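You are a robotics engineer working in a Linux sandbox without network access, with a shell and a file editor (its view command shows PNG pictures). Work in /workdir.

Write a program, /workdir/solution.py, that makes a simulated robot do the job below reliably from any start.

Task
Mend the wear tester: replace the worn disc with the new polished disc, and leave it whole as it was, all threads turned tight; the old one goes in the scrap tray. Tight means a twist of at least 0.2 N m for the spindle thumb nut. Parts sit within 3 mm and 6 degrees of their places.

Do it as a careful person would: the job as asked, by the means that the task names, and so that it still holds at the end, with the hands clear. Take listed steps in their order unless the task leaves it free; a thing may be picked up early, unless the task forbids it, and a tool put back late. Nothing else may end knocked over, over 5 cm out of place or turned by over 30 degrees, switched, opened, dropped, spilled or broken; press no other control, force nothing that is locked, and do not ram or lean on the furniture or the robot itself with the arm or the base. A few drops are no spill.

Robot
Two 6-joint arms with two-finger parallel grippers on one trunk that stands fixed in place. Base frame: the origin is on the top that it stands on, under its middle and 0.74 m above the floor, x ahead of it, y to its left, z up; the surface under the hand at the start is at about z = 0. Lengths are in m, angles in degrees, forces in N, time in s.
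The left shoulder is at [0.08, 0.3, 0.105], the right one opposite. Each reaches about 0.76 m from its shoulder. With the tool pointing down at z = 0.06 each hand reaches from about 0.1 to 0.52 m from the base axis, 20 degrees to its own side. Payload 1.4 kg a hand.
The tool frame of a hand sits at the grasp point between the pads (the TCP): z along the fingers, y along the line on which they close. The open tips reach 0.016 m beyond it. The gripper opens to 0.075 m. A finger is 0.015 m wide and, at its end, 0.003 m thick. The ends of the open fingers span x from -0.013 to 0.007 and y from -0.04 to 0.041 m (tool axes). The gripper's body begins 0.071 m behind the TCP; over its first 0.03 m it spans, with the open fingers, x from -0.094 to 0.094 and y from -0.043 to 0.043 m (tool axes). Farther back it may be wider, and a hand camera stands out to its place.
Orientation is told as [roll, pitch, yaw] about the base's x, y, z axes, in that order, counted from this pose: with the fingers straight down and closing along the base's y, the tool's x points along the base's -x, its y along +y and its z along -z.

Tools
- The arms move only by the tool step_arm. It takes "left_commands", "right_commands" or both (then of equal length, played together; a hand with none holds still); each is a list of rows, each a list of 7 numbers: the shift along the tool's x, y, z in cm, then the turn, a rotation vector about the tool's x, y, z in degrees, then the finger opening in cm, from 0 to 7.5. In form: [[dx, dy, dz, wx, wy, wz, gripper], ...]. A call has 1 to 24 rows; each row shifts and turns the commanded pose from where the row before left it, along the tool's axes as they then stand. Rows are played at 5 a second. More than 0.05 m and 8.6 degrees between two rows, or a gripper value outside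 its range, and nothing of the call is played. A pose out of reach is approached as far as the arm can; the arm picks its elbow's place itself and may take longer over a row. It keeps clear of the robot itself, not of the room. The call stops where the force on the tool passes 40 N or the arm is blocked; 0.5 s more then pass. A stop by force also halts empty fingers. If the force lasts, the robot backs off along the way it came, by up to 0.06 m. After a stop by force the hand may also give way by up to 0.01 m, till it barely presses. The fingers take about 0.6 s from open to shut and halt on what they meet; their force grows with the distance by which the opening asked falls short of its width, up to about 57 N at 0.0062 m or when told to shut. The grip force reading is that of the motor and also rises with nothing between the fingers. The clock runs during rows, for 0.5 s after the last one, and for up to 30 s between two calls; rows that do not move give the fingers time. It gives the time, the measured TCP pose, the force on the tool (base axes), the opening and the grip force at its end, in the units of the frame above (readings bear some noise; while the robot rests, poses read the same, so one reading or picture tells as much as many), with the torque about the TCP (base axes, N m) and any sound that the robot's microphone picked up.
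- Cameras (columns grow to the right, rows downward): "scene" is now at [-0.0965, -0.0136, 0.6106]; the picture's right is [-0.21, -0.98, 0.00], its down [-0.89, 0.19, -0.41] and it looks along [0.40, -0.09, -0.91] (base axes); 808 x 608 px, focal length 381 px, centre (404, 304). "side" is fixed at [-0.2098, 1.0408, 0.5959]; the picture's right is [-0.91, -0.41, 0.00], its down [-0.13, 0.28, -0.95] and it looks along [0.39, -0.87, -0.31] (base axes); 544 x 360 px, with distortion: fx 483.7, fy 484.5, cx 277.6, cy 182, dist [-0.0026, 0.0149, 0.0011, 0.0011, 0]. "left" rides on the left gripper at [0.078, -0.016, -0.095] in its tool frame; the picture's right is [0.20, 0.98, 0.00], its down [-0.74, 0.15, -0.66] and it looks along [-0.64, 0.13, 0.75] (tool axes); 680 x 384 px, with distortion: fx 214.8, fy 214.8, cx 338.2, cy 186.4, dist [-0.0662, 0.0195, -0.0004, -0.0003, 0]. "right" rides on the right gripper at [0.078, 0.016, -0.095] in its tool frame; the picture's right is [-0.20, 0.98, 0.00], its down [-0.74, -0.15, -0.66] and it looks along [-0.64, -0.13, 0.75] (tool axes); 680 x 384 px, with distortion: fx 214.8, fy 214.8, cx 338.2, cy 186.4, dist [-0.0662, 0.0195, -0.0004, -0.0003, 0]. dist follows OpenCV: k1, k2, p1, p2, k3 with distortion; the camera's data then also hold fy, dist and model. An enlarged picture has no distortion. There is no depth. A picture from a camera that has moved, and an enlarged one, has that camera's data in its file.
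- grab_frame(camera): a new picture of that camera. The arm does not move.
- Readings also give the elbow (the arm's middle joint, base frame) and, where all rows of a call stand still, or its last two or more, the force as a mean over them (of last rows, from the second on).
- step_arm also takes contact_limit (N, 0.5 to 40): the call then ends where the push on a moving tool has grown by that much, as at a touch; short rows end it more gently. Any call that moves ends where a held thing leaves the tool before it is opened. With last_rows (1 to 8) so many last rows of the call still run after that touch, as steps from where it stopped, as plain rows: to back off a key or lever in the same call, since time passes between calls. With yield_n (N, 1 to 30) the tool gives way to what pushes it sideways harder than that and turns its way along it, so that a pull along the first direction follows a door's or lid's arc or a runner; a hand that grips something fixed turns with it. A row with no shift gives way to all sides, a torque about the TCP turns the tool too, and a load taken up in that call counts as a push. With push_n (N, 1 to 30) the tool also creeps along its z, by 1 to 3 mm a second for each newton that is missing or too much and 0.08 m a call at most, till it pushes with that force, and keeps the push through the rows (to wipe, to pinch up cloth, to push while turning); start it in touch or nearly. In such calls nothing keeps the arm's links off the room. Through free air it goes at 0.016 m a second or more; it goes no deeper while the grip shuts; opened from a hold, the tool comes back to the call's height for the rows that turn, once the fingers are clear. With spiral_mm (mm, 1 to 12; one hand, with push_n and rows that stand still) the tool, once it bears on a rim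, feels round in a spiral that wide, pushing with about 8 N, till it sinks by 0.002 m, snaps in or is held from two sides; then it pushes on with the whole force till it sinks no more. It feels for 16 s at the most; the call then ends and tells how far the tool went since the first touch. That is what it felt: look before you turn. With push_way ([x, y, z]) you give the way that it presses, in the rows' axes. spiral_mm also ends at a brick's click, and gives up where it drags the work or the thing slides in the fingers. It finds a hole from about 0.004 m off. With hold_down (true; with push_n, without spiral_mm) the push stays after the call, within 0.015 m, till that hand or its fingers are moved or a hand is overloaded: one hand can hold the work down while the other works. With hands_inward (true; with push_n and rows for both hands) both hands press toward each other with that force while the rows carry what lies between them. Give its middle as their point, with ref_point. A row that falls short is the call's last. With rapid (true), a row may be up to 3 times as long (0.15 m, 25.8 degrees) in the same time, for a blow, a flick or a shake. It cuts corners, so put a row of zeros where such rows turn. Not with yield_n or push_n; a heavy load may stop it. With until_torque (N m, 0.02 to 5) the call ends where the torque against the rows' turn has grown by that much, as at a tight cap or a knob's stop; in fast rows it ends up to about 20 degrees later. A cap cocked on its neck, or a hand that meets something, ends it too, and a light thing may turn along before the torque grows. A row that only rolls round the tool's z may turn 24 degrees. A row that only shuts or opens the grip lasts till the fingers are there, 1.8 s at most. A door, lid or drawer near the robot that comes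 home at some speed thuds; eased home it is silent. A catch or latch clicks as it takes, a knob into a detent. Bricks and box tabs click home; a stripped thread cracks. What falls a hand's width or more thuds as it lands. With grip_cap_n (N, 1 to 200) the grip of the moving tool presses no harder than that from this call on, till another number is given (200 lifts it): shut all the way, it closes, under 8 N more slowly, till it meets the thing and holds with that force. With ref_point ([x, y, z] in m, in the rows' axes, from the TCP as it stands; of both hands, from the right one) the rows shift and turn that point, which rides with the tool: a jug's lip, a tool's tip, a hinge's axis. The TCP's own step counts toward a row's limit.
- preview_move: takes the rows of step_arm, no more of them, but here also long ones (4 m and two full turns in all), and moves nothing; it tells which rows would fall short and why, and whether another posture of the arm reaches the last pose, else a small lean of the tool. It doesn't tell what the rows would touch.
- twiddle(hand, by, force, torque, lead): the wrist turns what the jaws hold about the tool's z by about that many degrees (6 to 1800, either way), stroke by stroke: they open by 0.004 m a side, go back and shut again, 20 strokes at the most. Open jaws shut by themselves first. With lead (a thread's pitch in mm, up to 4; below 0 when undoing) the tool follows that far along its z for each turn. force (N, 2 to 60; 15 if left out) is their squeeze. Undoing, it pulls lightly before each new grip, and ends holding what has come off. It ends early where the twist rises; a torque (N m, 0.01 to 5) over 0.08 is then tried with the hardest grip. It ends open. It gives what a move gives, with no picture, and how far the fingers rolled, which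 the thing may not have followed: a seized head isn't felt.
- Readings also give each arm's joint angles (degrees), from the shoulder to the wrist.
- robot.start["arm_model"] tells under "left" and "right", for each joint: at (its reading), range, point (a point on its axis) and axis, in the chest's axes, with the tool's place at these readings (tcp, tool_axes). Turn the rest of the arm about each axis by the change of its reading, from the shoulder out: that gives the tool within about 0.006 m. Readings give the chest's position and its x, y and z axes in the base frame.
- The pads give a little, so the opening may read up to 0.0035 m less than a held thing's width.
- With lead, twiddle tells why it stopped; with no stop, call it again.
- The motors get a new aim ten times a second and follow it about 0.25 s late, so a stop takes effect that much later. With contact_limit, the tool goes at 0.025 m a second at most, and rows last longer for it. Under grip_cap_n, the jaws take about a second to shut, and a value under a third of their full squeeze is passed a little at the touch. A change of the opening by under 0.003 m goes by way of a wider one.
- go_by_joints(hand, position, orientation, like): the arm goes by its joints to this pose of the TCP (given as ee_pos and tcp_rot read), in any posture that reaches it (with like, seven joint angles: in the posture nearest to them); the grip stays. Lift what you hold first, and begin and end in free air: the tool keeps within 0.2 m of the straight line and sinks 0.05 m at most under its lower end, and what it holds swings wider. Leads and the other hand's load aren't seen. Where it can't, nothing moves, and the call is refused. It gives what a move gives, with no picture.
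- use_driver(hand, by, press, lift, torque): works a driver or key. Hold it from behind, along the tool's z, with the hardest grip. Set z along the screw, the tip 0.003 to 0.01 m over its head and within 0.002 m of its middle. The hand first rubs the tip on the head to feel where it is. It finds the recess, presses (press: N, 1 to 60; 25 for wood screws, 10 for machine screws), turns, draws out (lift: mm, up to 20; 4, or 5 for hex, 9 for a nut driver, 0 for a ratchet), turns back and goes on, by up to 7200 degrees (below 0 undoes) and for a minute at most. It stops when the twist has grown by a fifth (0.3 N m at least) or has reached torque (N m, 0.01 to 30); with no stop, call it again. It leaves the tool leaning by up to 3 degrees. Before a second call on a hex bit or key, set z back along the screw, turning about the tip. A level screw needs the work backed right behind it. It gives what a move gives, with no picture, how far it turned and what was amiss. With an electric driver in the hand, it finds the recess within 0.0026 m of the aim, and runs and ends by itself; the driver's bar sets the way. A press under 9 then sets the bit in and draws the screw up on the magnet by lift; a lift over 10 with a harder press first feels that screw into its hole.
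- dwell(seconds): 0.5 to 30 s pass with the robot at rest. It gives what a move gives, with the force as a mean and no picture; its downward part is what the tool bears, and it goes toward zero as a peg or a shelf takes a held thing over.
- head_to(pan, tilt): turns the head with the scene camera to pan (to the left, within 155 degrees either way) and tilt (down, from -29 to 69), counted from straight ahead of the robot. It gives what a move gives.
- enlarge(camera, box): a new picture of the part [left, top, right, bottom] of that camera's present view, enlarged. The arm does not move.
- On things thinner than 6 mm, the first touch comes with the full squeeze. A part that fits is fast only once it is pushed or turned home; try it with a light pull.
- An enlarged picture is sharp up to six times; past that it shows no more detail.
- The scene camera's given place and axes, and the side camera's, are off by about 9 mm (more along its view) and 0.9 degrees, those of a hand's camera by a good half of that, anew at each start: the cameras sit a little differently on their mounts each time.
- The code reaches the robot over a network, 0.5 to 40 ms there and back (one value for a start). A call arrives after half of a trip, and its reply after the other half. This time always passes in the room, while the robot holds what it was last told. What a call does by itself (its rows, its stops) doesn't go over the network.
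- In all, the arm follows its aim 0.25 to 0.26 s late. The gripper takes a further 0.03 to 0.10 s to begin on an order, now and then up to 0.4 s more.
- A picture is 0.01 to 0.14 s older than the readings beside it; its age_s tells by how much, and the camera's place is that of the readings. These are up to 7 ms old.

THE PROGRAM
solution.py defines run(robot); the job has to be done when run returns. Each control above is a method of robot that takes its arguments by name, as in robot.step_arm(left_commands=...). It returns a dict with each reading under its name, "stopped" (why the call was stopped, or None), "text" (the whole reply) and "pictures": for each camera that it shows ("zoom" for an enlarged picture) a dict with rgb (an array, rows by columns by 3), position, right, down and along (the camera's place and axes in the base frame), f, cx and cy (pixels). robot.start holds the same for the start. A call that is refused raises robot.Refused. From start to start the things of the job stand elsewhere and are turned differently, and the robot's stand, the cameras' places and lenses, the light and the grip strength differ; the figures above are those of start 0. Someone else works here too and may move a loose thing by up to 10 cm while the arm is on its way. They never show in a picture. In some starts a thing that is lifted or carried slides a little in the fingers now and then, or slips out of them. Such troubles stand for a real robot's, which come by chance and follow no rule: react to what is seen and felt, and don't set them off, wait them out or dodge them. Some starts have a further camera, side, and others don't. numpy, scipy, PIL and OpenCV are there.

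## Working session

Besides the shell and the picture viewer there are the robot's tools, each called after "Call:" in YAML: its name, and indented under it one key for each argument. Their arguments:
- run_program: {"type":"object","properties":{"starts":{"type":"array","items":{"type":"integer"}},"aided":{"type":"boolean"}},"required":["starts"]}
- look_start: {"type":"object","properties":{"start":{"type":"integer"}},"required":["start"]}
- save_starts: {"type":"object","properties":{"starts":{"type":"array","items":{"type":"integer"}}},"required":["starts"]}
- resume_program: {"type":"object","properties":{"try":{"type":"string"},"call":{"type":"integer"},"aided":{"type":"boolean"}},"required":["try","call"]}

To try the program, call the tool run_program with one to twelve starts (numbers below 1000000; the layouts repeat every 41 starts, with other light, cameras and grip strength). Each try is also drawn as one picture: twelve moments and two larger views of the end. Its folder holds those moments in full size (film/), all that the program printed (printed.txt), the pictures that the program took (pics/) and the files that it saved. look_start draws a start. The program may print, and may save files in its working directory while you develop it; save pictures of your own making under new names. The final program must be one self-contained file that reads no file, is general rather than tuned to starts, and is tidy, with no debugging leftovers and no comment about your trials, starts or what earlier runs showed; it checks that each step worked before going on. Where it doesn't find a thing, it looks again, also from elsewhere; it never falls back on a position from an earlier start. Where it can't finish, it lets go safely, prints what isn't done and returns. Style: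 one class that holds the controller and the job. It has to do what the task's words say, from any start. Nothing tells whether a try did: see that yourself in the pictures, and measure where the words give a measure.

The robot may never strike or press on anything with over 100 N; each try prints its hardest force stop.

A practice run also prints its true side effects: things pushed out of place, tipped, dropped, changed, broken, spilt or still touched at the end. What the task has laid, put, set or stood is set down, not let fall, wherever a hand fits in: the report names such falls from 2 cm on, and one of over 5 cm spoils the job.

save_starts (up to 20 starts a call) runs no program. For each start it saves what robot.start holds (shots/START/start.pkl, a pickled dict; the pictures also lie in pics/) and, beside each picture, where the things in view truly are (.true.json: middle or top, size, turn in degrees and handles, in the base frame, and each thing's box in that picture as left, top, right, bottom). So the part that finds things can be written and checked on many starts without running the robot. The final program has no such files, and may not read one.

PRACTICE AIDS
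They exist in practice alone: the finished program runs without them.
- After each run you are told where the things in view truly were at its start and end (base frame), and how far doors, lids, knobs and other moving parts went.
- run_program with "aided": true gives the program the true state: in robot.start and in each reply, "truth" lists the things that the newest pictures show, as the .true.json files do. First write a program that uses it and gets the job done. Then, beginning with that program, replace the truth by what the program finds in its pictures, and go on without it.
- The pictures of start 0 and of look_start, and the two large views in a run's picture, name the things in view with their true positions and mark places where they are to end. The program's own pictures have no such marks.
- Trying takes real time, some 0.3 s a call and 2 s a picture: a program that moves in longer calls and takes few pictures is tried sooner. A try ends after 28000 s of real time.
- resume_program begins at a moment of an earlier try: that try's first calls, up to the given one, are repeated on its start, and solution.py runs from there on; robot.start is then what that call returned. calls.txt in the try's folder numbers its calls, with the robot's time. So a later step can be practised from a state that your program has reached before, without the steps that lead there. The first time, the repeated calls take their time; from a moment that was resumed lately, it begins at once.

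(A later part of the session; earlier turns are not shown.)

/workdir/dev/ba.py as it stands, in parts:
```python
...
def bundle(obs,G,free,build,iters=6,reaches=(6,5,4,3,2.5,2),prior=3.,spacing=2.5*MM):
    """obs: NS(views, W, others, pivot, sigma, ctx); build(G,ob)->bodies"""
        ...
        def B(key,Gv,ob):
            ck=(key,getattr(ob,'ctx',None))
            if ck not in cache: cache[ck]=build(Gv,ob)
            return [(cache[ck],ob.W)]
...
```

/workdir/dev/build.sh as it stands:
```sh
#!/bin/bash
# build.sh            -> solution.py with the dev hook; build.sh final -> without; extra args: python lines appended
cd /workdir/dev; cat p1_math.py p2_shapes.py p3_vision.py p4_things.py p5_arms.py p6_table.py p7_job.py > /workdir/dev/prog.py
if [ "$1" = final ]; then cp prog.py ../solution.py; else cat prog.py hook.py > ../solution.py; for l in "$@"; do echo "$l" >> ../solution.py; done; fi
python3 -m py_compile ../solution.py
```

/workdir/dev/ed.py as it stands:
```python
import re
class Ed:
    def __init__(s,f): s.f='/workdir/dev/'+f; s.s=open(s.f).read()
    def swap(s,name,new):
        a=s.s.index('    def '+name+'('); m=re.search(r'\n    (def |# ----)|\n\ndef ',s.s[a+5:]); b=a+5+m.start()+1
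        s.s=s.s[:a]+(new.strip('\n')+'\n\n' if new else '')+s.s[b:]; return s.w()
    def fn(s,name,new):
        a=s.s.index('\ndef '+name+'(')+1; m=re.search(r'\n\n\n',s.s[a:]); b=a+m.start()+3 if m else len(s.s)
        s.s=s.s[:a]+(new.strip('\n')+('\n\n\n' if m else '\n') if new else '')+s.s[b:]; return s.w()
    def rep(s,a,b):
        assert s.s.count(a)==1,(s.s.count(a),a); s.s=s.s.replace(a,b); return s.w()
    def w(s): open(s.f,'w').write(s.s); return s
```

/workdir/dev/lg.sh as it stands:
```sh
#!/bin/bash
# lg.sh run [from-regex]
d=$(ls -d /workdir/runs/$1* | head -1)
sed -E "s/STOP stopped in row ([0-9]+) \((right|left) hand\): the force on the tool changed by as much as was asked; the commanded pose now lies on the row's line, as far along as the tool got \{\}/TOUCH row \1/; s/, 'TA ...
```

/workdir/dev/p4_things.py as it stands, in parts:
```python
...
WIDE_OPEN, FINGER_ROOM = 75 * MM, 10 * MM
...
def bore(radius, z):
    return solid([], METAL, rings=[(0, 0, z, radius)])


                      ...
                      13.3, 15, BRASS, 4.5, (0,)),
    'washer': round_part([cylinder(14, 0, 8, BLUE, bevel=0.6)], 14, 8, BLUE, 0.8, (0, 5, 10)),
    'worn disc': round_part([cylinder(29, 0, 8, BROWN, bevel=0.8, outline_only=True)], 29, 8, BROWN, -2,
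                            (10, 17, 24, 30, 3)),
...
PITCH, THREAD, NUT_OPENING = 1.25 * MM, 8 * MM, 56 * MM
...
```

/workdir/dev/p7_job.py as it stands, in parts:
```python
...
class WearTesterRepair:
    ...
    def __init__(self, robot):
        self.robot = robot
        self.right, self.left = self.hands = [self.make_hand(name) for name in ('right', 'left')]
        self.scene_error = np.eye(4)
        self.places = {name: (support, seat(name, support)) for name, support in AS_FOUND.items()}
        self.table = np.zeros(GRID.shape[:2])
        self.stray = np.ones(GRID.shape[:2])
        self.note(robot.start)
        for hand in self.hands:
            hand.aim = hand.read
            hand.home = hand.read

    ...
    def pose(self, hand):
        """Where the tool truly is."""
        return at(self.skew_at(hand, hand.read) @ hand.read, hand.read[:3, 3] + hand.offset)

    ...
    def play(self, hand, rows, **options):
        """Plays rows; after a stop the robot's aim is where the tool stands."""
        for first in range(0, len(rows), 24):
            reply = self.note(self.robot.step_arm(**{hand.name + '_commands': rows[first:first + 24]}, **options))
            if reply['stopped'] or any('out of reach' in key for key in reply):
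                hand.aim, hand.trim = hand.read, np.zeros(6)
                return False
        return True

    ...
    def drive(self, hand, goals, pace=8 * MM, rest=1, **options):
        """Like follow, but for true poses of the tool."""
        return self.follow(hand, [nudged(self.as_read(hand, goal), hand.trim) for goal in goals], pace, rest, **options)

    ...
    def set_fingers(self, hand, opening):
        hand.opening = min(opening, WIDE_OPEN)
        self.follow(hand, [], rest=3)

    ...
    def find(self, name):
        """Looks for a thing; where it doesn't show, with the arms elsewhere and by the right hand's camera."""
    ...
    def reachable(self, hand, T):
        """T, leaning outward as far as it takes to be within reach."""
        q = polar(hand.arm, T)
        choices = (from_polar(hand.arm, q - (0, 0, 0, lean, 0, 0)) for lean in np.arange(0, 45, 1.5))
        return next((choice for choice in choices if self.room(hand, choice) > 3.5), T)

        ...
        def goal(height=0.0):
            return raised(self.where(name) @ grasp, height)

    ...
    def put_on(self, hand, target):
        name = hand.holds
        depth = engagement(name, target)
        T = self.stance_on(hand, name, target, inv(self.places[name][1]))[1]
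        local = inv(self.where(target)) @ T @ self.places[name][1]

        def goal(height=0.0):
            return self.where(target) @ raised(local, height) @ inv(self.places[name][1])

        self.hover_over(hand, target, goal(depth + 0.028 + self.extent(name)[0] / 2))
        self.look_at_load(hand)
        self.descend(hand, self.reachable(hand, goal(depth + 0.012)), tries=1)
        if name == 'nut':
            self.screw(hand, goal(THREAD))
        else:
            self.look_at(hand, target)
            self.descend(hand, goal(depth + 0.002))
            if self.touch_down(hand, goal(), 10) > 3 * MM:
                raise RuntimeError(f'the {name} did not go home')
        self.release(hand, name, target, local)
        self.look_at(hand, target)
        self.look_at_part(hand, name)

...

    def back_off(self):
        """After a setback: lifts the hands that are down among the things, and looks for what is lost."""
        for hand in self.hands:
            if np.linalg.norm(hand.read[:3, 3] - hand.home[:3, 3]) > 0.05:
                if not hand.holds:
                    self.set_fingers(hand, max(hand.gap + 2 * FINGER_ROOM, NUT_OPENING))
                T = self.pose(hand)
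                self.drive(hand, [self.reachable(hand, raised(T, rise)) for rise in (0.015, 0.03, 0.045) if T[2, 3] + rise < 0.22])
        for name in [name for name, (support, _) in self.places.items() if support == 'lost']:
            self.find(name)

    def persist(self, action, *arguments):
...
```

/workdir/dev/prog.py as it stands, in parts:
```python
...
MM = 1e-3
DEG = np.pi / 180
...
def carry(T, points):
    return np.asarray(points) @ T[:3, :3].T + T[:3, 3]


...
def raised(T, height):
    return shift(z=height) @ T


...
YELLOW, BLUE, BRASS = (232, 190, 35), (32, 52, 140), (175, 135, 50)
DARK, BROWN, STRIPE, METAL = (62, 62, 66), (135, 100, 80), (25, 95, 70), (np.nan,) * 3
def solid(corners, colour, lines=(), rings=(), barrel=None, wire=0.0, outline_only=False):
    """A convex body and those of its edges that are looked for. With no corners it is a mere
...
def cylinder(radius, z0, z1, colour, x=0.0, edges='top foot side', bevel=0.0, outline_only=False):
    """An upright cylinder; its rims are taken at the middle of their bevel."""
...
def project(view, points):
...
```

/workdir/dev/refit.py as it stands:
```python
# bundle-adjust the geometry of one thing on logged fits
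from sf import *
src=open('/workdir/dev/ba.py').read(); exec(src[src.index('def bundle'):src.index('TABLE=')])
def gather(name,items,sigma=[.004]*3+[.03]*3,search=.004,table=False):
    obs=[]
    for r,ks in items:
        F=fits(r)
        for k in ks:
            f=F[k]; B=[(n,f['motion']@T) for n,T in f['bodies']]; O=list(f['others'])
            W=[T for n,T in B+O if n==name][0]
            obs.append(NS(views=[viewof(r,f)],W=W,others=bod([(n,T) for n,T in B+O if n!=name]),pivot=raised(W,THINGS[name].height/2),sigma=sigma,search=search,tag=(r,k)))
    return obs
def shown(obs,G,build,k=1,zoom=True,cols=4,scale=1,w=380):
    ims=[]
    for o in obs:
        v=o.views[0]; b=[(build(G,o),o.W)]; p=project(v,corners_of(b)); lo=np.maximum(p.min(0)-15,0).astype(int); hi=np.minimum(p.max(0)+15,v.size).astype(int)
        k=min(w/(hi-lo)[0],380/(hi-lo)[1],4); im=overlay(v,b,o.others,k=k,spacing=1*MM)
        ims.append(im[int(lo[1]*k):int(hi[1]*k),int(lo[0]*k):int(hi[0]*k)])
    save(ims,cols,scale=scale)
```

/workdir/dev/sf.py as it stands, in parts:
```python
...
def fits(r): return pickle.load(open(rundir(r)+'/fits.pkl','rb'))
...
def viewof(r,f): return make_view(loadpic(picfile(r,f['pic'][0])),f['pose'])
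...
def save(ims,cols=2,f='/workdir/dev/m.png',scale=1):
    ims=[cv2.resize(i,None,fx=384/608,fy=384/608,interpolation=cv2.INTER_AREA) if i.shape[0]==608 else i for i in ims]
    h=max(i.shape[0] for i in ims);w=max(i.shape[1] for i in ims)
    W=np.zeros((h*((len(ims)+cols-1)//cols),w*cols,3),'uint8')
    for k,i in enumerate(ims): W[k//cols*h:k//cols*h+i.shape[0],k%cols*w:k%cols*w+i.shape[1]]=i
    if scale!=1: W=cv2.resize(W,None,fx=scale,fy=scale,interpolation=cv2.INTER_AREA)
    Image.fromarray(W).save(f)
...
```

```bash
cd /workdir/dev; W=170 ./lg.sh 017 "washer -> table" | grep -v "fingers 56\|back miss\|fit.*look_at \['tester'\]"
```

```text
== washer -> table #134 t=221.6
  plan merit 8.5 right [ 46 301  83   0   0  10]
  #136 travel right [ 46 301 124   0   0  10] cpu 0.5
  #138 descend z 96.0 calls 1 miss[-1.2 -1.3 -1.6|-0.1 -0.1 -0.0] trim[-0.9 1.7 1.5|-0.1 -0.1 0.2] F[-0.3, -1.3, 0.3]
  #140 descend z 82.8 calls 1 miss[-0.2 -0.7 -0.3|0.1 0.1 0.1] trim[-2.1 0.4 -0.1|-0.2 -0.2 0.2] F[0.4, 0.7, 2.2]
  #141 fingers 0 gap 26.3 force 58.9 F[-0.2, -0.6, 1.2]
  #143 fit20 look_at_load ['washer'] d[0.6 0.2 -1.0|0.1 -0.9 0.0] share 0.75 n 74
  #146 travel right [-65 373  56   1   0   0] cpu 1.5
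  #147 descend z 28.1 calls 1 miss[0.4 -0.5 0.7|0.0 -0.1 0.1] trim[0.4 2.5 -2.6|0.5 0.0 0.2] F[0.3, -0.8, 0.3]
  #148 {lim: 6} TOUCH row 5 F[-1.7, 3.8, -0.8] M[-0.1, 0.03, -0.03] gap 0.0263
  #148 touch high 4.8 off[-1.4 0.5 4.8|-0.0 0.1 -0.1]
  #149 fingers 48 gap 48.2 force 0.1 F[-0.2, -0.2, 0.2]
== worn disc -> tray #150 t=252.1
  plan merit 5.1 left [-62 434  73 -10   0  -2]
  #151 travel right [-20 200 210 -20   0   0] cpu 0.1
  #152 fit21 calibrate [] d[0.6 1.2 -1.2|-0.2 0.2 0.2] share 0.91 n 157
  #154 travel left [-62 434 124 -10   0  -2] cpu 0.0
  #156 descend z 87.9 calls 1 miss[0.0 -0.4 -0.5|0.4 -0.3 0.4] trim[-1.1 -0.9 -1.8|0.1 -0.0 -0.3] F[1.0, -0.9, 1.2]
  #160 descend z 73.0 calls 3 miss[0.9 -0.5 1.4|-0.2 0.0 0.1] trim[-0.9 0.2 0.0|-0.0 -0.4 -0.2] F[1.3, -2.1, 1.4]
  #161 fingers 0 gap 56.0 force 58.7 F[-1.8, 3.5, -0.1]
  #163 fit24 look_at_load ['worn disc'] d[0.5 -0.2 -1.4|0.5 -0.3 -0.1] share 0.80 n 123
  #164 travel left [-23 305  68  -9   1   4] cpu 0.0
  #165 fit25 look_at ['tray'] d[-1.0 -2.2 -4.0|0.4 0.5 0.3] share 0.96 n 219
  #166 fit26 look_at_load ['worn disc'] d[0.3 -0.3 -0.3|1.0 2.5 -0.2] share 0.70 n 107
  #167 descend z 52.3 calls 1 miss[0.8 -1.4 2.6|-0.0 -0.8 0.0] trim[0.9 -0.0 0.1|-0.2 -0.3 0.1] F[1.8, -1.6, -1.4]
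  #168 fit27 look_at ['tray'] d[-0.2 -1.4 -0.0|-0.1 -0.2 -0.2] share 0.97 n 262
  #169 descend z 42.3 calls 1 miss[-0.3 -0.7 -0.7|0.2 0.1 -0.1] trim[1.7 -1.4 2.7|-0.2 -1.1 0.1] F[1.1, 0.0, -1.5]
  #170 {lim: 10} TOUCH row 13 F[2.2, -1.9, 2.2] M[-0.04, 0.11, -0.07] gap 0.056
  #170 touch high 5.9 off[-1.3 -1.2 5.9|-0.4 -0.4 0.1]
!! #170 the worn disc did not go home
!! back off #170
  #171 fingers 68 gap 68.1 force 0.0 F[1.0, -0.6, -0.8]
== worn disc -> tray #173 t=289.1
  #174 travel left [-24 306  68 -12   3   5] cpu 0.0
  #175 fit28 look_at ['tray'] d[0.2 0.7 0.4|0.1 0.1 0.1] share 0.99 n 230
  #176 fit29 look_at_load ['worn disc'] d[-0.2 0.2 0.6|1.0 -0.8 -0.2] share 0.51 n 77
  #177 descend z 52.7 calls 1 miss[-0.6 -0.6 -1.9|-0.0 -0.0 -0.0] trim[1.7 -0.2 5.4|-0.1 -0.3 -0.2] F[0.2, 0.1, -2.2]
  #178 fit30 look_at ['tray'] d[-0.1 -0.5 -0.2|-0.0 -0.2 -0.1] share 0.98 n 237
  #180 descend z 42.7 calls 2 miss[-0.6 0.6 0.0|-0.1 0.0 0.2] trim[-0.3 -0.3 3.5|-0.2 -0.2 -0.1] F[-0.3, 1.2, -0.9]
  #181 {lim: 10} TOUCH row 13 F[1.5, -1.2, 1.9] M[-0.05, 0.09, -0.01] gap 0.056
  #181 touch high 6.0 off[0.3 -0.8 6.0|0.0 -0.1 -0.2]
!! #181 the worn disc did not go home
!! back off #181
  #182 fingers 88 gap 75.0 force 0.1 F[0.1, -0.7, 1.2]
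== worn disc -> tray #184 t=301.3
  #185 travel left [-24 306  69 -11   4   5] cpu 0.0
  #186 fit31 look_at ['tray'] d[0.2 1.0 0.2|0.0 0.1 0.2] share 0.99 n 226
  #187 fit32 look_at_load ['worn disc'] d[-0.6 0.3 1.2|0.8 -1.5 -0.1] share 0.53 n 82
  #188 descend z 53.8 calls 1 miss[0.8 0.1 -1.8|0.3 -0.0 -0.1] trim[1.0 -1.3 5.0|-0.2 -0.1 -0.0] F[-6.4, 3.4, -3.1]
  #189 fit33 look_at ['tray'] d[-0.4 -0.9 -0.5|-0.0 0.0 -0.1] share 0.97 n 242
  #191 descend z 43.8 calls 2 miss[-0.5 0.3 0.4|0.0 0.2 -0.2] trim[-0.2 -1.1 0.4|0.1 0.1 -0.2] F[-0.9, -0.1, -1.6]
  #192 {lim: 10} TOUCH row 12 F[-1.6, 1.9, 0.2] M[-0.09, 0.0, 0.0] gap 0.0559
  #192 touch high 5.7 off[0.5 -0.2 5.7|-0.2 -0.2 0.0]
!! #192 the worn disc did not go home
!! back off #192
  #193 fingers 95 gap 75.0 force 0.0 F[0.2, -0.2, 0.7]
== worn disc -> tray #195 t=313.1
  #196 travel left [-24 305  70  -9   4   5] cpu 0.0
  #197 fit34 look_at ['tray'] d[0.2 -0.0 0.9|0.1 -0.1 -0.1] share 0.99 n 228
  #198 fit35 look_at_load ['worn disc'] d[-0.1 0.1 0.3|0.2 -0.4 -0.0] share 0.61 n 92
  #199 descend z 54.1 calls 1 miss[-0.4 0.3 -3.5|0.1 0.3 -0.1] trim[0.4 1.0 4.3|-0.4 -0.4 0.1] F[0.4, -0.3, -1.4]
  #200 fit36 look_at ['tray'] d[0.0 0.3 -0.2|0.0 -0.0 0.1] share 0.98 n 236
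  #201 descend z 44.1 calls 1 miss[0.0 -0.4 0.1|0.2 0.3 -0.1] trim[-0.1 1.3 0.8|-0.3 -0.2 0.1] F[-0.2, 0.0, -0.4]
  #202 {lim: 10} TOUCH row 12 F[-1.6, 0.2, 1.1] M[-0.08, 0.0, 0.03] gap 0.0559
  #202 touch high 4.9 off[0.2 0.1 4.9|-0.3 -0.2 -0.0]
!! #202 the worn disc did not go home
!! back off #202
  #203 fingers 95 gap 75.0 force 0.1 F[-0.6, 0.0, -0.1]
== worn disc -> tray #205 t=323.8
  #206 travel left [-24 305  70  -9   4   5] cpu 0.0
  #207 fit37 look_at ['tray'] d[-0.1 -0.1 0.1|-0.1 0.0 -0.1] share 0.99 n 230
  #208 fit38 look_at_load ['worn disc'] d[-0.1 0.1 0.2|0.0 -0.2 -0.0] share 0.63 n 94
  #209 descend z 54.3 calls 1 miss[-2.8 0.5 -2.9|0.3 0.6 -0.1] trim[2.0 -1.4 4.4|-0.5 -0.8 0.1] F[0.9, 0.1, -0.1]
  #210 fit39 look_at ['tray'] d[0.1 0.1 -0.3|0.0 0.0 0.1] share 0.97 n 234
  #213 descend z 44.3 calls 3 miss[-1.8 0.8 -2.2|-0.0 0.1 0.0] trim[1.3 -2.7 3.6|-0.4 -0.2 0.1] F[1.2, 0.7, -0.8]
  #214 {lim: 10} TOUCH row 13 F[0.5, -0.2, 0.8] M[-0.04, 0.06, 0.02] gap 0.0559
  #214 touch high 5.0 off[1.5 -0.8 5.0|-0.0 -0.2 -0.0]
!! #214 the worn disc did not go home
Traceback (most recent call last):
RuntimeError: too many setbacks
```

```bash
cd /workdir/dev; python3 sf.py 017 19 20 23 24 26 27; W=150 ./lg.sh 017 | grep "pull\|back miss\|touch\|==" | head -n 22
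```

```text
== nut -> table #42 t=0
  #60 back miss[-0.5 -1.4 -0.3|-0.0 0.1 -0.4]
  #66 back miss[0.4 1.5 0.6|-0.1 0.2 -0.0]
  #72 back miss[0.1 -0.3 1.3|0.1 -0.3 0.4]
  #78 back miss[0.5 0.8 1.0|-0.0 0.2 -0.3]
  #84 back miss[-1.0 -1.1 0.0|0.1 -0.1 -0.1]
  #90 back miss[0.6 1.1 1.2|-0.2 0.3 0.1]
  #96 back miss[0.3 -0.3 0.3|0.2 -0.2 0.2]
  #100 pull False 0.0
  #104 back miss[0.2 0.6 1.8|-0.1 0.2 0.1]
  #108 pull False 0.3
  #112 back miss[-0.6 -0.5 0.8|-0.0 0.0 0.0]
  #116 pull False 0.4
  #120 back miss[-0.4 -0.6 1.0|0.1 -0.2 -0.3]
  #124 pull True 10.9
  #132 touch high 5.8 off[-0.2 2.0 5.8|0.5 -0.1 -0.0]
== washer -> table #134 t=221.6
  #148 touch high 4.8 off[-1.4 0.5 4.8|-0.0 0.1 -0.1]
== worn disc -> tray #150 t=252.1
  #170 touch high 5.9 off[-1.3 -1.2 5.9|-0.4 -0.4 0.1]
== worn disc -> tray #173 t=289.1
  #181 touch high 6.0 off[0.3 -0.8 6.0|0.0 -0.1 -0.2]
```

View /workdir/dev/m.png

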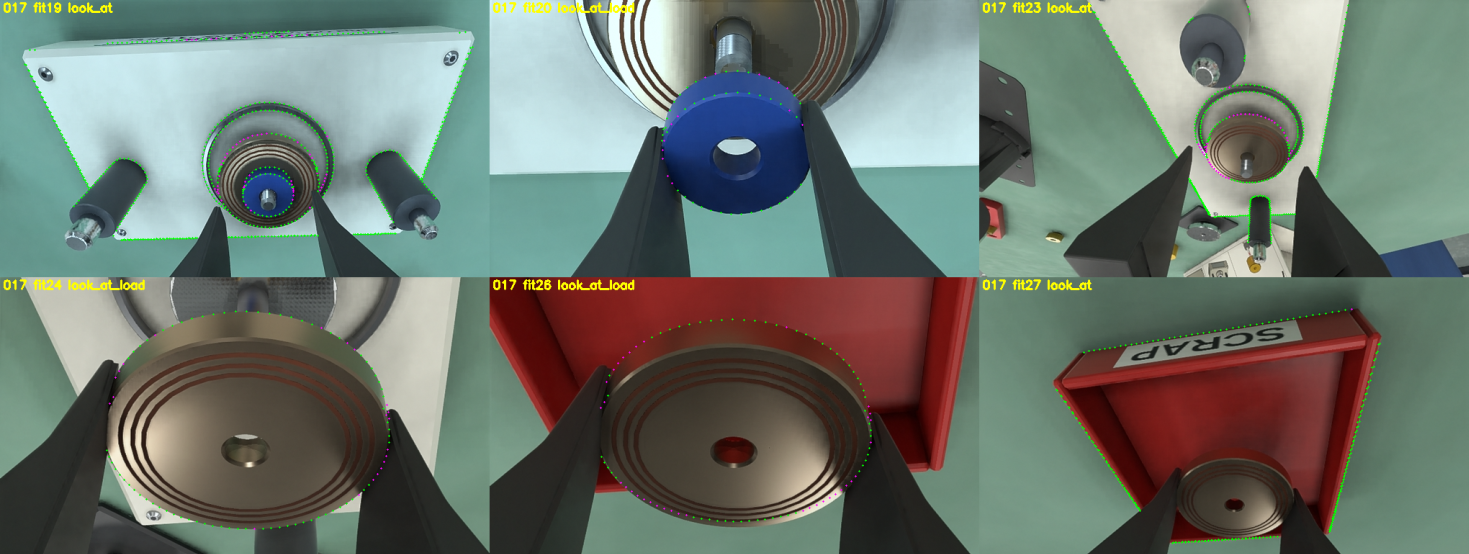

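```bash
cd /workdir/dev; cat > t12.py <<'EOF'
from refit import *
os.system('rm -f m.png')
obs=gather('washer',[('017',[19,20])],sigma=[.001]*3+[.01]*3,search=0.0)
def build(G,o):
    g=NS(**G); return [cylinder(14,0,8,BLUE,bevel=.6),bore(g.b,8)]
G=bundle(obs,dict(b=4.6),['b'],build,3,spacing=.8*MM,prior=1.); print([round(float(o.share),2) for o in obs])
obs=gather('worn disc',[('017',[22,23,24,26,29,32])],sigma=[.001]*3+[.01]*3,search=0.0)
def build(G,o):
    g=NS(**G); return [cylinder(g.r,g.z0,8,METAL,bevel=.8),bore(g.b,8)]+[solid([],(95,50,35),rings=[(0,0,8,r)],wire=.55) for r in (g.a1,g.a2,g.a3)]
G=bundle(obs,dict(r=29.01,z0=0,b=4.6,a1=20.5,a2=23,a3=25.5),['r','z0','b','a1','a2','a3'],build,5,spacing=.8*MM,prior=1.); print([round(float(o.share),2) for o in obs])
shown(obs[1:4],G,build,w=480,cols=3)
EOF
python3 t12.py | grep -v "^[0-9] inl"
```

```text
{'b': 4.48}
sd {'b': 0.03}
[0.79, 0.78]
{'r': 29.73, 'z0': -0.98, 'b': 5.09, 'a1': 21.44, 'a2': 23.53, 'a3': 26.22}
sd {'r': 0.08, 'z0': 0.04, 'b': 0.03, 'a1': 0.06, 'a2': 0.06, 'a3': 0.07}
[0.94, 0.91, 0.8, 0.71, 0.72, 0.72]
```

View /workdir/dev/m.png

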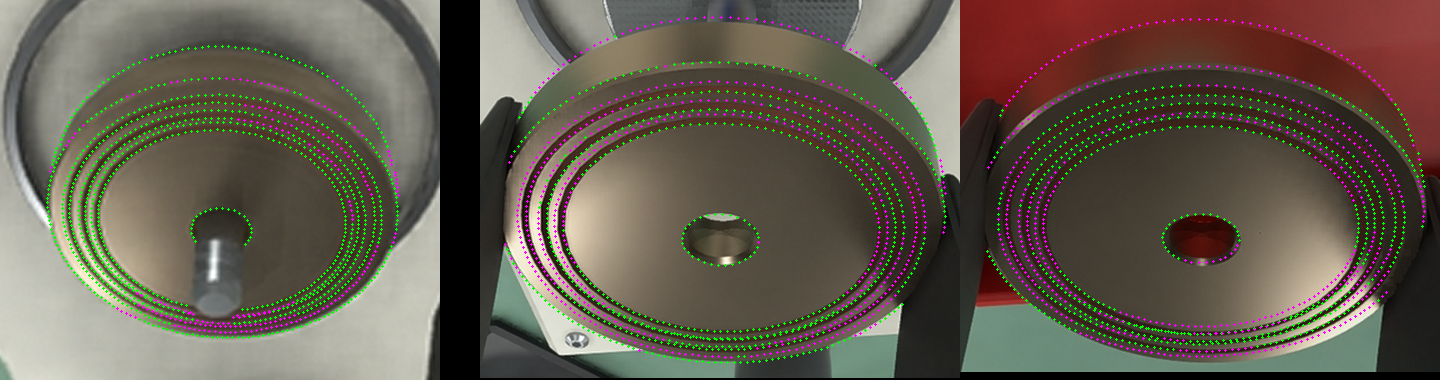

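```bash
cd /workdir/dev; cat > t13.py <<'EOF'
from refit import *
os.system('rm -f m.png')
F=fits('017'); ims=[]
for k in (19,23):
    f=F[k]; v=viewof('017',f); Tt=[f['motion']@T for n,T in f['bodies'] if n=='tester'][0]
    for x,r,hs in ((0,4,(82,86)),(-72,4,(105,109)),(88,6,(105,109))):
        c=project(v,carry(Tt,np.array([x,0,hs[0]])*MM)); K=5; lo=(c-25).astype(int)
        if lo.min()<0 or (lo+50>v.size).any(): continue
        im=cv2.resize(v.rgb[lo[1]:lo[1]+50,lo[0]:lo[0]+50].astype('uint8'),None,fx=K,fy=K,interpolation=cv2.INTER_CUBIC)
        a=np.arange(0,360,15)*DEG
        for h,col in zip(hs,((255,0,0),(0,255,0))):
            for p in project(v,carry(Tt,np.c_[x+r*np.cos(a),r*np.sin(a),h+0*a]*MM)): cv2.circle(im,tuple(map(int,((p-lo+.5)*K-.5).round())),1,col,-1)
        ims.append(im)
save(ims,6)
EOF
python3 t13.py
```

```text
(no output)
```

View /workdir/dev/m.png

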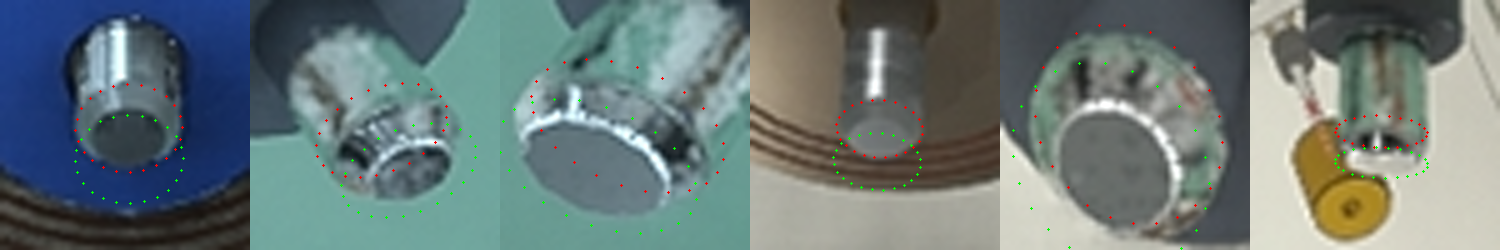

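```bash
cd /workdir/dev; cat > /tmp/e.py <<'EOF'
import sys; sys.path.insert(0,'/workdir/dev')
from ed import Ed
e=Ed('p4_things.py')
e.rep("[cylinder(14, 0, 8, BLUE, bevel=0.6)]","[cylinder(14, 0, 8, BLUE, bevel=0.6), bore(4.5, 8)]")
e.rep("[cylinder(29, 0, 8, BROWN, bevel=0.8, outline_only=True)], 29, 8, BROWN, -2,","[cylinder(29, 0, 8, METAL, bevel=0.8), bore(4.7, 8)], 29, 8, BROWN, -1,")
e.s=e.s.replace(", 83)",", 83.5)"); e.w()
e=Ed('p7_job.py')
e.rep("""        for first in range(0, len(rows), 24):
""","""        self.active = hand
        for first in range(0, len(rows), 24):
""")
e.rep("""        self.scene_error = np.eye(4)
""","""        self.active = self.right
        self.scene_error = np.eye(4)
""")
e.rep("goal(), 10) > 3 * MM:","goal(), 10) > (12 if target == 'tray' else 3) * MM:")
e.swap('back_off','''
    def back_off(self):
        """After a setback: lifts the hand from among the things, and looks for what is lost."""
        hand = self.active
        if not hand.holds:
            self.set_fingers(hand, max(hand.gap + 2 * FINGER_ROOM, NUT_OPENING))
        lifted = [raised(self.pose(hand), rise) for rise in (0.015, 0.03, 0.045)]
        self.drive(hand, [self.reachable(hand, T) for T in lifted if T[2, 3] < 0.22])
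        for name in [name for name, (support, _) in self.places.items() if support == 'lost']:
            self.find(name)
''')
EOF
python3 /tmp/e.py; ./build.sh "RESUME='/workdir/runs/017_start9/state_150.pkl'"
```

```text
(no output)
```

Call:
resume_program:
  try: "runs/017_start9"
  call: 150
  aided: true

```text
start 9: the program ran to its end; ended at 607 s after 252 calls; force stops 0; side effects: wear weight is still touched; picture: runs/018_start9/film.png
truly, at the start (base frame, m): wear tester base middle [0.264, -0.103, 0.055], turned -43.0 degrees; polished disc middle [0.338, -0.317, 0.02], turned -95.0 degrees; clamp washer middle [0.26, -0.093, 0.07], turned -43.0 degrees; pin bridge middle [0.266, -0.098, 0.105], turned -43.0 degrees; wear pin middle [0.277, -0.109, 0.117], turned -43.0 degrees; pin weight middle [0.277, -0.109, 0.148], turned -43.0 degrees; spindle thumb nut middle [0.26, -0.093, 0.081], turned -43.0 degrees; worn disc middle [0.26, -0.093, 0.062], turned -43.0 degrees; scrap tray floor top [0.336, 0.168, 0.004], turned -88.0 degrees; disc stand middle [0.338, -0.317, 0.012], turned -95.0 degrees; scrap tray middle [0.336, 0.168, 0.014], turned -88.0 degrees; leaflet middle [0.525, -0.438, 0.133], turned -85.0 degrees
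truly, at the end (base frame, m): wear tester base middle [0.264, -0.103, 0.055], turned -43.0 degrees; polished disc middle [0.26, -0.093, 0.062], turned -104.0 degrees; clamp washer middle [0.26, -0.093, 0.07], turned -64.0 degrees; pin bridge middle [0.266, -0.098, 0.105], turned -43.0 degrees; wear pin middle [0.277, -0.107, 0.117], turned -40.0 degrees; pin weight middle [0.284, -0.106, 0.18], turned -48.0 degrees; spindle thumb nut middle [0.26, -0.093, 0.081], turned 112.0 degrees; worn disc middle [0.337, 0.169, 0.008], turned 2.0 degrees; scrap tray floor top [0.336, 0.168, 0.004], turned -88.0 degrees; scrap tray middle [0.336, 0.168, 0.014], turned -88.0 degrees; disc stand middle [0.336, -0.317, 0.012], turned -95.0 degrees; leaflet middle [0.525, -0.438, 0.133], turned -85.0 degrees
Setback: the weight did not go home
Setback: the weight did not go home
Setback: the weight did not go home
Setback: the weight did not go home
Setback: the weight did not go home
RuntimeError: too many setbacks
calls 402 t 607.4 cpu 25
```

```bash
cd /workdir/dev; W=150 ./lg.sh 018 "new disc ->" | grep -v "fingers\|back miss\|fit.*look_at \['tester'\]" | sed 's/ trim.*//'
```

```text
== new disc -> tester #172 t=285.0
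  plan merit 8.0 right [ -2 283  30 -15   2   7]
  #173 travel left [ -1 336 118   1   0   1] cpu 0.0
  #174 travel right [ -2 283  65 -15   2   7] cpu 0.0
  #175 fit9 look_at ['stand'] d[-6.0 6.8 -7.6|-0.3 -0.3 -0.5] share 0.98 n 397
  #176 descend z 45.7 calls 1 miss[0.6 -0.8 3.3|-0.2 -0.3 -0.1]
  #177 fit10 look_at ['stand'] d[-0.5 -0.5 -0.3|-0.1 -0.1 0.0] share 0.95 n 402
  #178 descend z 30.3 calls 1 miss[-0.5 -0.5 -0.8|-0.1 -0.0 -0.2]
  #181 fit11 look_at_load ['new disc'] d[-0.3 0.2 0.4|0.0 0.2 -0.0] share 0.81 n 187
  #182 travel right [ 47 297 127 -10 -12 -49] cpu 0.1
  #184 fit13 look_at_load ['new disc'] d[-0.1 -0.0 0.1|0.0 0.0 -0.0] share 0.85 n 196
  #185 descend z 110.6 calls 1 miss[0.6 -1.5 0.6|0.1 0.0 -0.3]
  #187 descend z 100.6 calls 1 miss[0.6 -0.6 -0.1|0.0 0.1 -0.1]
  #188 {lim: 10} TOUCH row 14 F[-0.7, -0.4, 0.0] M[-0.05, 0.08, 0.02] gap 0.0562
  #188 touch high 0.7 off[-1.9 -0.1 0.7|0.4 -0.5 0.2]
  #192 fit16 look_at_part ['new disc'] d[-1.4 -0.6 1.3|0.2 -0.3 -0.0] share 0.91 n 223
== washer -> tester #192 t=312.8
  plan merit 8.6 right [-65 370  17   0   0   0]
  #194 travel right [-65 370  49   0   0   0] cpu 1.4
  #195 fit17 look_at ['washer'] d[-0.6 -1.1 0.4|1.4 -0.8 0.0] share 0.87 n 125
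  #196 descend z 30.0 calls 1 miss[0.2 -0.4 4.1|-0.6 -0.0 0.0]
  #197 fit18 look_at ['washer'] d[0.3 1.0 -0.5|0.1 -0.4 -0.0] share 0.81 n 116
  #198 descend z 16.8 calls 1 miss[0.5 0.0 -1.0|0.1 -0.3 0.1]
  #201 fit19 look_at_load ['washer'] d[-0.5 0.1 1.2|0.1 -0.5 0.0] share 0.80 n 94
  #203 travel right [ 46 300 130   0   0 -10] cpu 1.3
  #205 fit21 look_at_load ['washer'] d[0.0 0.0 0.0|0.1 -0.0 0.0] share 0.79 n 93
  #206 descend z 114.5 calls 1 miss[-1.5 -0.4 -2.5|0.4 -0.0 0.1]
  #210 descend z 104.5 calls 3 miss[0.1 0.2 -3.1|-0.4 0.1 -0.1]
  #211 {lim: 10} TOUCH row 12 F[-0.1, -1.1, 0.8] M[-0.05, 0.0, -0.01] gap 0.0262
  #211 touch high 0.8 off[-0.6 -0.3 0.8|0.6 -0.5 0.2]
  #215 fit24 look_at_part ['washer'] d[-0.0 -1.5 1.2|1.3 -0.1 -0.0] share 0.85 n 117
== nut -> tester #215 t=350.7
  plan merit 8.4 right [-75 264  20   0   0   0]
  #217 travel right [-75 264  56   0   0   0] cpu 0.5
  #218 fit25 look_at ['nut'] d[0.0 -0.9 1.2|-0.1 -0.5 0.0] share 0.85 n 120
  #219 descend z 37.0 calls 1 miss[0.9 -0.7 -0.4|-0.1 0.1 -0.0]
  #220 fit26 look_at ['nut'] d[-0.5 0.1 -0.6|-0.0 -0.4 -0.0] share 0.76 n 109
  #223 descend z 20.5 calls 3 miss[-0.6 0.4 -0.0|0.0 0.0 0.1]
  #226 fit27 look_at_load ['nut'] d[-1.5 0.1 1.6|0.1 -0.7 0.0] share 0.60 n 74
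  #228 travel right [ 46 299 133   1   0   0] cpu 0.4
  #230 fit29 look_at_load ['nut'] d[-0.1 -0.1 -0.7|0.1 2.6 -0.0] share 0.66 n 81
  #231 descend z 115.9 calls 1 miss[-0.2 -1.3 -0.1|0.5 -0.6 -0.1]
  #245 descend z 105.4 calls 1 miss[0.3 0.6 -0.9|-0.1 -0.0 0.2]
  #251 pull False 0.0
  #305 twist 0.08
  #306 twist 0.0
  #307 twist 0.04
  #308 twist 0.08
  #309 twist 0.06
  #310 twist 0.09
  #311 twist 0.1
  #312 twist 0.23
  #313 twist 0.54
  #317 fit46 look_at_part ['nut'] d[-0.3 -0.7 1.0|0.2 1.1 -0.1] share 0.62 n 89
== bridge -> tester #317 t=499.8
  plan merit -15.0 right [-95 300  18   0   0   0]
  #319 travel right [-95 300 143  -3   0   0] cpu 0.7
  #320 fit47 look_at ['bridge'] d[-2.0 -1.3 -0.2|-0.3 -0.8 -0.0] share 0.73 n 291
  #321 descend z 39.5 calls 1 miss[-0.1 -0.7 -1.2|0.1 0.1 0.2]
  #322 fit48 look_at ['bridge'] d[3.0 -0.1 -0.4|-0.9 0.3 -0.0] share 0.70 n 284
  #323 descend z 17.5 calls 1 miss[1.1 -0.1 0.1|-0.0 0.0 0.2]
  #326 fit49 look_at_load ['bridge'] d[-0.2 0.2 -0.2|0.0 -0.2 1.2] share 0.97 n 177
  #328 travel right [ 38 303 172  -5   0 -80] cpu 0.7
  #330 fit51 look_at_load ['bridge'] d[0.4 0.0 -0.1|0.1 -0.1 -0.0] share 0.91 n 165
  #331 descend z 138.1 calls 1 miss[-2.0 0.1 -2.8|-0.2 0.6 -0.3]
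  #334 descend z 128.1 calls 2 miss[-0.6 -0.1 0.7|0.3 0.0 0.2]
  #335 {lim: 10} TOUCH row 11 F[-2.7, -1.2, -2.4] M[-0.07, 0.01, -0.02] gap 0.0276
  #335 touch high 0.3 off[-0.0 -0.5 0.3|0.2 -0.5 -0.3]
  #339 fit54 look_at_part ['bridge'] d[2.5 0.0 -0.3|0.0 2.2 -0.0] share 0.91 n 258
== weight -> pin #339 t=539.6
  plan merit 8.6 right [-30 308  20 -20   0   0]
  #341 travel right [-30 308  64 -20   0   0] cpu 0.4
  #342 fit55 look_at ['weight'] d[-1.0 -0.9 0.4|0.1 -1.2 -0.0] share 0.94 n 204
  #343 descend z 42.4 calls 1 miss[0.3 0.5 0.9|-0.2 0.1 -0.0]
  #344 fit56 look_at ['weight'] d[1.0 0.2 -0.4|-0.0 -0.0 -0.0] share 0.82 n 177
  #345 descend z 20.4 calls 1 miss[0.1 -1.0 0.7|-0.2 0.1 -0.0]
  #348 fit57 look_at_load ['weight'] d[-1.0 -0.1 1.2|-0.2 -0.4 0.1] share 0.80 n 154
  #350 travel right [ 41 295 215 -19   4   5] cpu 0.2
  #352 fit59 look_at_load ['weight'] d[0.4 0.1 -0.4|0.1 0.3 -0.0] share 0.93 n 178
  #353 descend z 199.1 calls 1 miss[-1.4 -1.9 0.8|0.3 0.1 0.3]
  #355 fit61 look_at_part ['pin'] d[-4.1 0.2 -0.8|-0.9 -0.5 2.4] share 0.73 n 94
  #358 descend z 188.6 calls 3 miss[0.0 -1.6 -1.3|-0.0 0.1 -0.6]
  #359 {lim: 10} TOUCH row 7 F[-1.7, -1.4, -0.5] M[0.01, -0.03, 0.0] gap 0.0474
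  #359 touch high 34.6 off[1.4 2.2 34.6|1.5 -1.9 0.5]
!! #359 the weight did not go home
!! back off #359
== weight -> pin #360 t=569.9
  #361 travel right [ 42 297 215 -19   0  -3] cpu 0.0
  #363 fit63 look_at_load ['weight'] d[-0.0 0.0 0.1|-0.0 0.1 0.0] share 0.94 n 179
  #364 descend z 198.7 calls 1 miss[0.2 0.4 -0.1|0.2 -0.4 -0.1]
  #366 fit65 look_at_part ['pin'] d[-1.1 0.5 -0.3|0.3 2.7 1.3] share 0.80 n 102
  #368 descend z 188.2 calls 2 miss[0.1 0.4 -0.7|-0.2 0.3 0.1]
  #369 {lim: 10} TOUCH row 4 F[-1.6, -1.2, -1.6] M[0.04, -0.02, -0.01] gap 0.0474
  #369 touch high 34.2 off[2.9 -0.8 34.2|0.7 -1.1 -0.1]
!! #369 the weight did not go home
!! back off #369
== weight -> pin #370 t=578.5
  #371 travel right [ 41 297 214 -19   4  -2] cpu 0.0
  #373 fit67 look_at_load ['weight'] d[0.0 0.0 -0.0|-0.0 -0.0 0.0] share 0.92 n 176
  #374 descend z 198.1 calls 1 miss[-1.4 -0.3 1.0|0.2 -0.6 -0.1]
  #376 fit69 look_at_part ['pin'] d[0.8 -0.6 -0.1|-1.2 -1.6 -1.3] share 0.80 n 99
  #379 descend z 188.2 calls 3 miss[-1.7 -1.1 -1.2|-0.1 0.2 0.1]
  #380 {lim: 10} TOUCH row 7 F[-3.2, -2.7, -1.6] M[-0.01, 0.04, 0.02] gap 0.0474
  #380 touch high 34.5 off[1.4 -0.9 34.5|1.2 -1.7 -0.1]
!! #380 the weight did not go home
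!! back off #380
== weight -> pin #381 t=588.6
  #382 travel right [ 41 299 214 -18   1  -3] cpu 0.0
  #384 fit71 look_at_load ['weight'] d[-0.0 -0.0 0.0|-0.0 0.1 0.0] share 0.93 n 178
  #385 descend z 198.3 calls 1 miss[-0.5 0.6 1.0|0.1 -0.5 -0.1]
  #387 fit73 look_at_part ['pin'] d[-0.1 -0.2 0.3|0.0 0.1 0.7] share 0.80 n 96
  #390 descend z 188.5 calls 3 miss[0.1 -0.2 -1.1|0.2 -0.1 -0.0]
  #391 {lim: 10} TOUCH row 7 F[-3.3, -1.8, -2.3] M[0.03, -0.06, -0.02] gap 0.0474
  #391 touch high 34.4 off[0.5 -0.6 34.4|0.9 -1.1 -0.0]
!! #391 the weight did not go home
!! back off #391
== weight -> pin #392 t=598.8
  #393 travel right [ 41 299 214 -18   2  -3] cpu 0.0
  #395 fit75 look_at_load ['weight'] d[-0.0 -0.0 0.0|-0.0 0.0 0.0] share 0.93 n 177
  #396 descend z 198.5 calls 1 miss[-0.8 1.0 0.2|0.3 -0.4 0.2]
  #398 fit77 look_at_part ['pin'] d[-0.0 0.0 -0.1|-0.3 0.1 0.1] share 0.79 n 95
  #401 descend z 188.5 calls 3 miss[-0.0 0.2 -1.0|0.4 -0.4 -0.3]
  #402 {lim: 10} TOUCH row 6 F[-3.9, -3.7, -4.7] M[-0.01, -0.1, -0.07] gap 0.0474
  #402 touch high 34.4 off[2.6 0.1 34.4|0.9 -1.2 0.3]
!! #402 the weight did not go home
Traceback (most recent call last):
RuntimeError: too many setbacks
```

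```bash
cd /workdir/dev
python3 sf.py 018 54 58 59 60 61 77
```

```text
(no output)
```

View /workdir/dev/m.png

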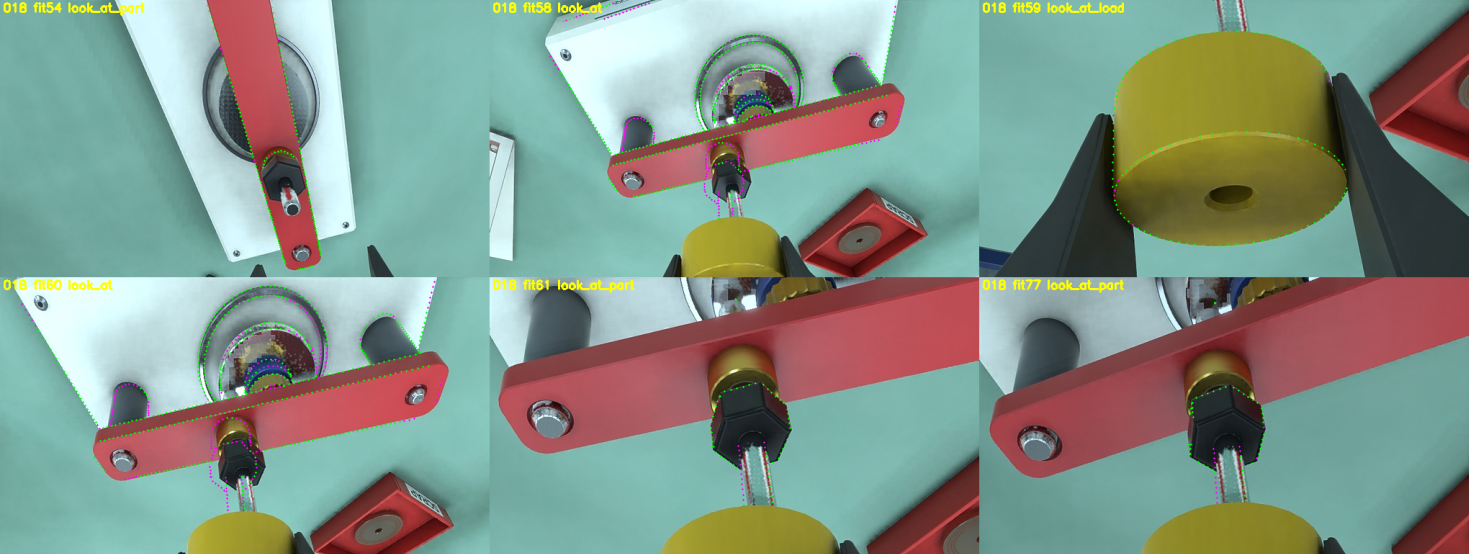

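```bash
cd /workdir/dev; rm -f m.png; cat > t14.py <<'EOF'
from refit import *
F=fits('018')
for k in (47,49,51,53,54,58,60,64,68,77):
    t=F[k]['truth']; print(k,*[(n[:9],t[n]['centre'],t[n]['yaw'],t[n]['tilt']) for n in ('wear pin','pin weight')])
ims=[]
for r,k in (('018',54),('018',53),('018',51),('018',47),('017',None)):
    if k is None: r,k='011',14
    f=fits(r)[k]; v=viewof(r,f); B=dict((n,T) for n,T in f['others'] if isinstance(n,str)); B.update((n,f['motion']@T) for n,T in f['bodies'])
    c=project(v,carry(B['pin'],[0,0,.085])); w=int(np.linalg.norm(project(v,carry(B['pin'],[0,0,.1]))-project(v,carry(B['pin'],[0,0,.05]))))*.6+12; w=int(w); lo=np.maximum(c-w,0).astype(int)
    ims.append(cv2.resize(v.rgb[lo[1]:lo[1]+2*w,lo[0]:lo[0]+2*w].astype('uint8'),(300,300),interpolation=cv2.INTER_CUBIC))
save(ims,5)
EOF
python3 t14.py
```

```text
47 ('wear pin', [0.026, -0.602, 0.051], -94.0, 3) ('pin weigh', [0.328, -0.477, 0.012], -119.0, 0)
49 ('wear pin', [0.021, -0.607, 0.067], -93.0, 0) ('pin weigh', [0.328, -0.477, 0.012], -119.0, 0)
51 ('wear pin', [0.281, -0.114, 0.168], -41.0, 3) ('pin weigh', [0.328, -0.477, 0.012], -119.0, 0)
53 ('wear pin', [0.276, -0.109, 0.117], -41.0, 0) ('pin weigh', [0.328, -0.477, 0.012], -119.0, 0)
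54 ('wear pin', [0.276, -0.109, 0.117], -41.0, 0) ('pin weigh', [0.328, -0.477, 0.012], -119.0, 0)
58 ('wear pin', [0.276, -0.109, 0.117], -41.0, 0) ('pin weigh', [0.276, -0.117, 0.2], -43.0, 4)
60 ('wear pin', [0.276, -0.109, 0.117], -41.0, 0) ('pin weigh', [0.284, -0.11, 0.189], -42.0, 2)
64 ('wear pin', [0.277, -0.108, 0.117], -41.0, 1) ('pin weigh', [0.28, -0.108, 0.19], -50.0, 3)
68 ('wear pin', [0.277, -0.108, 0.117], -41.0, 1) ('pin weigh', [0.286, -0.108, 0.187], -48.0, 6)
77 ('wear pin', [0.277, -0.108, 0.117], -40.0, 1) ('pin weigh', [0.284, -0.107, 0.189], -49.0, 5)
```

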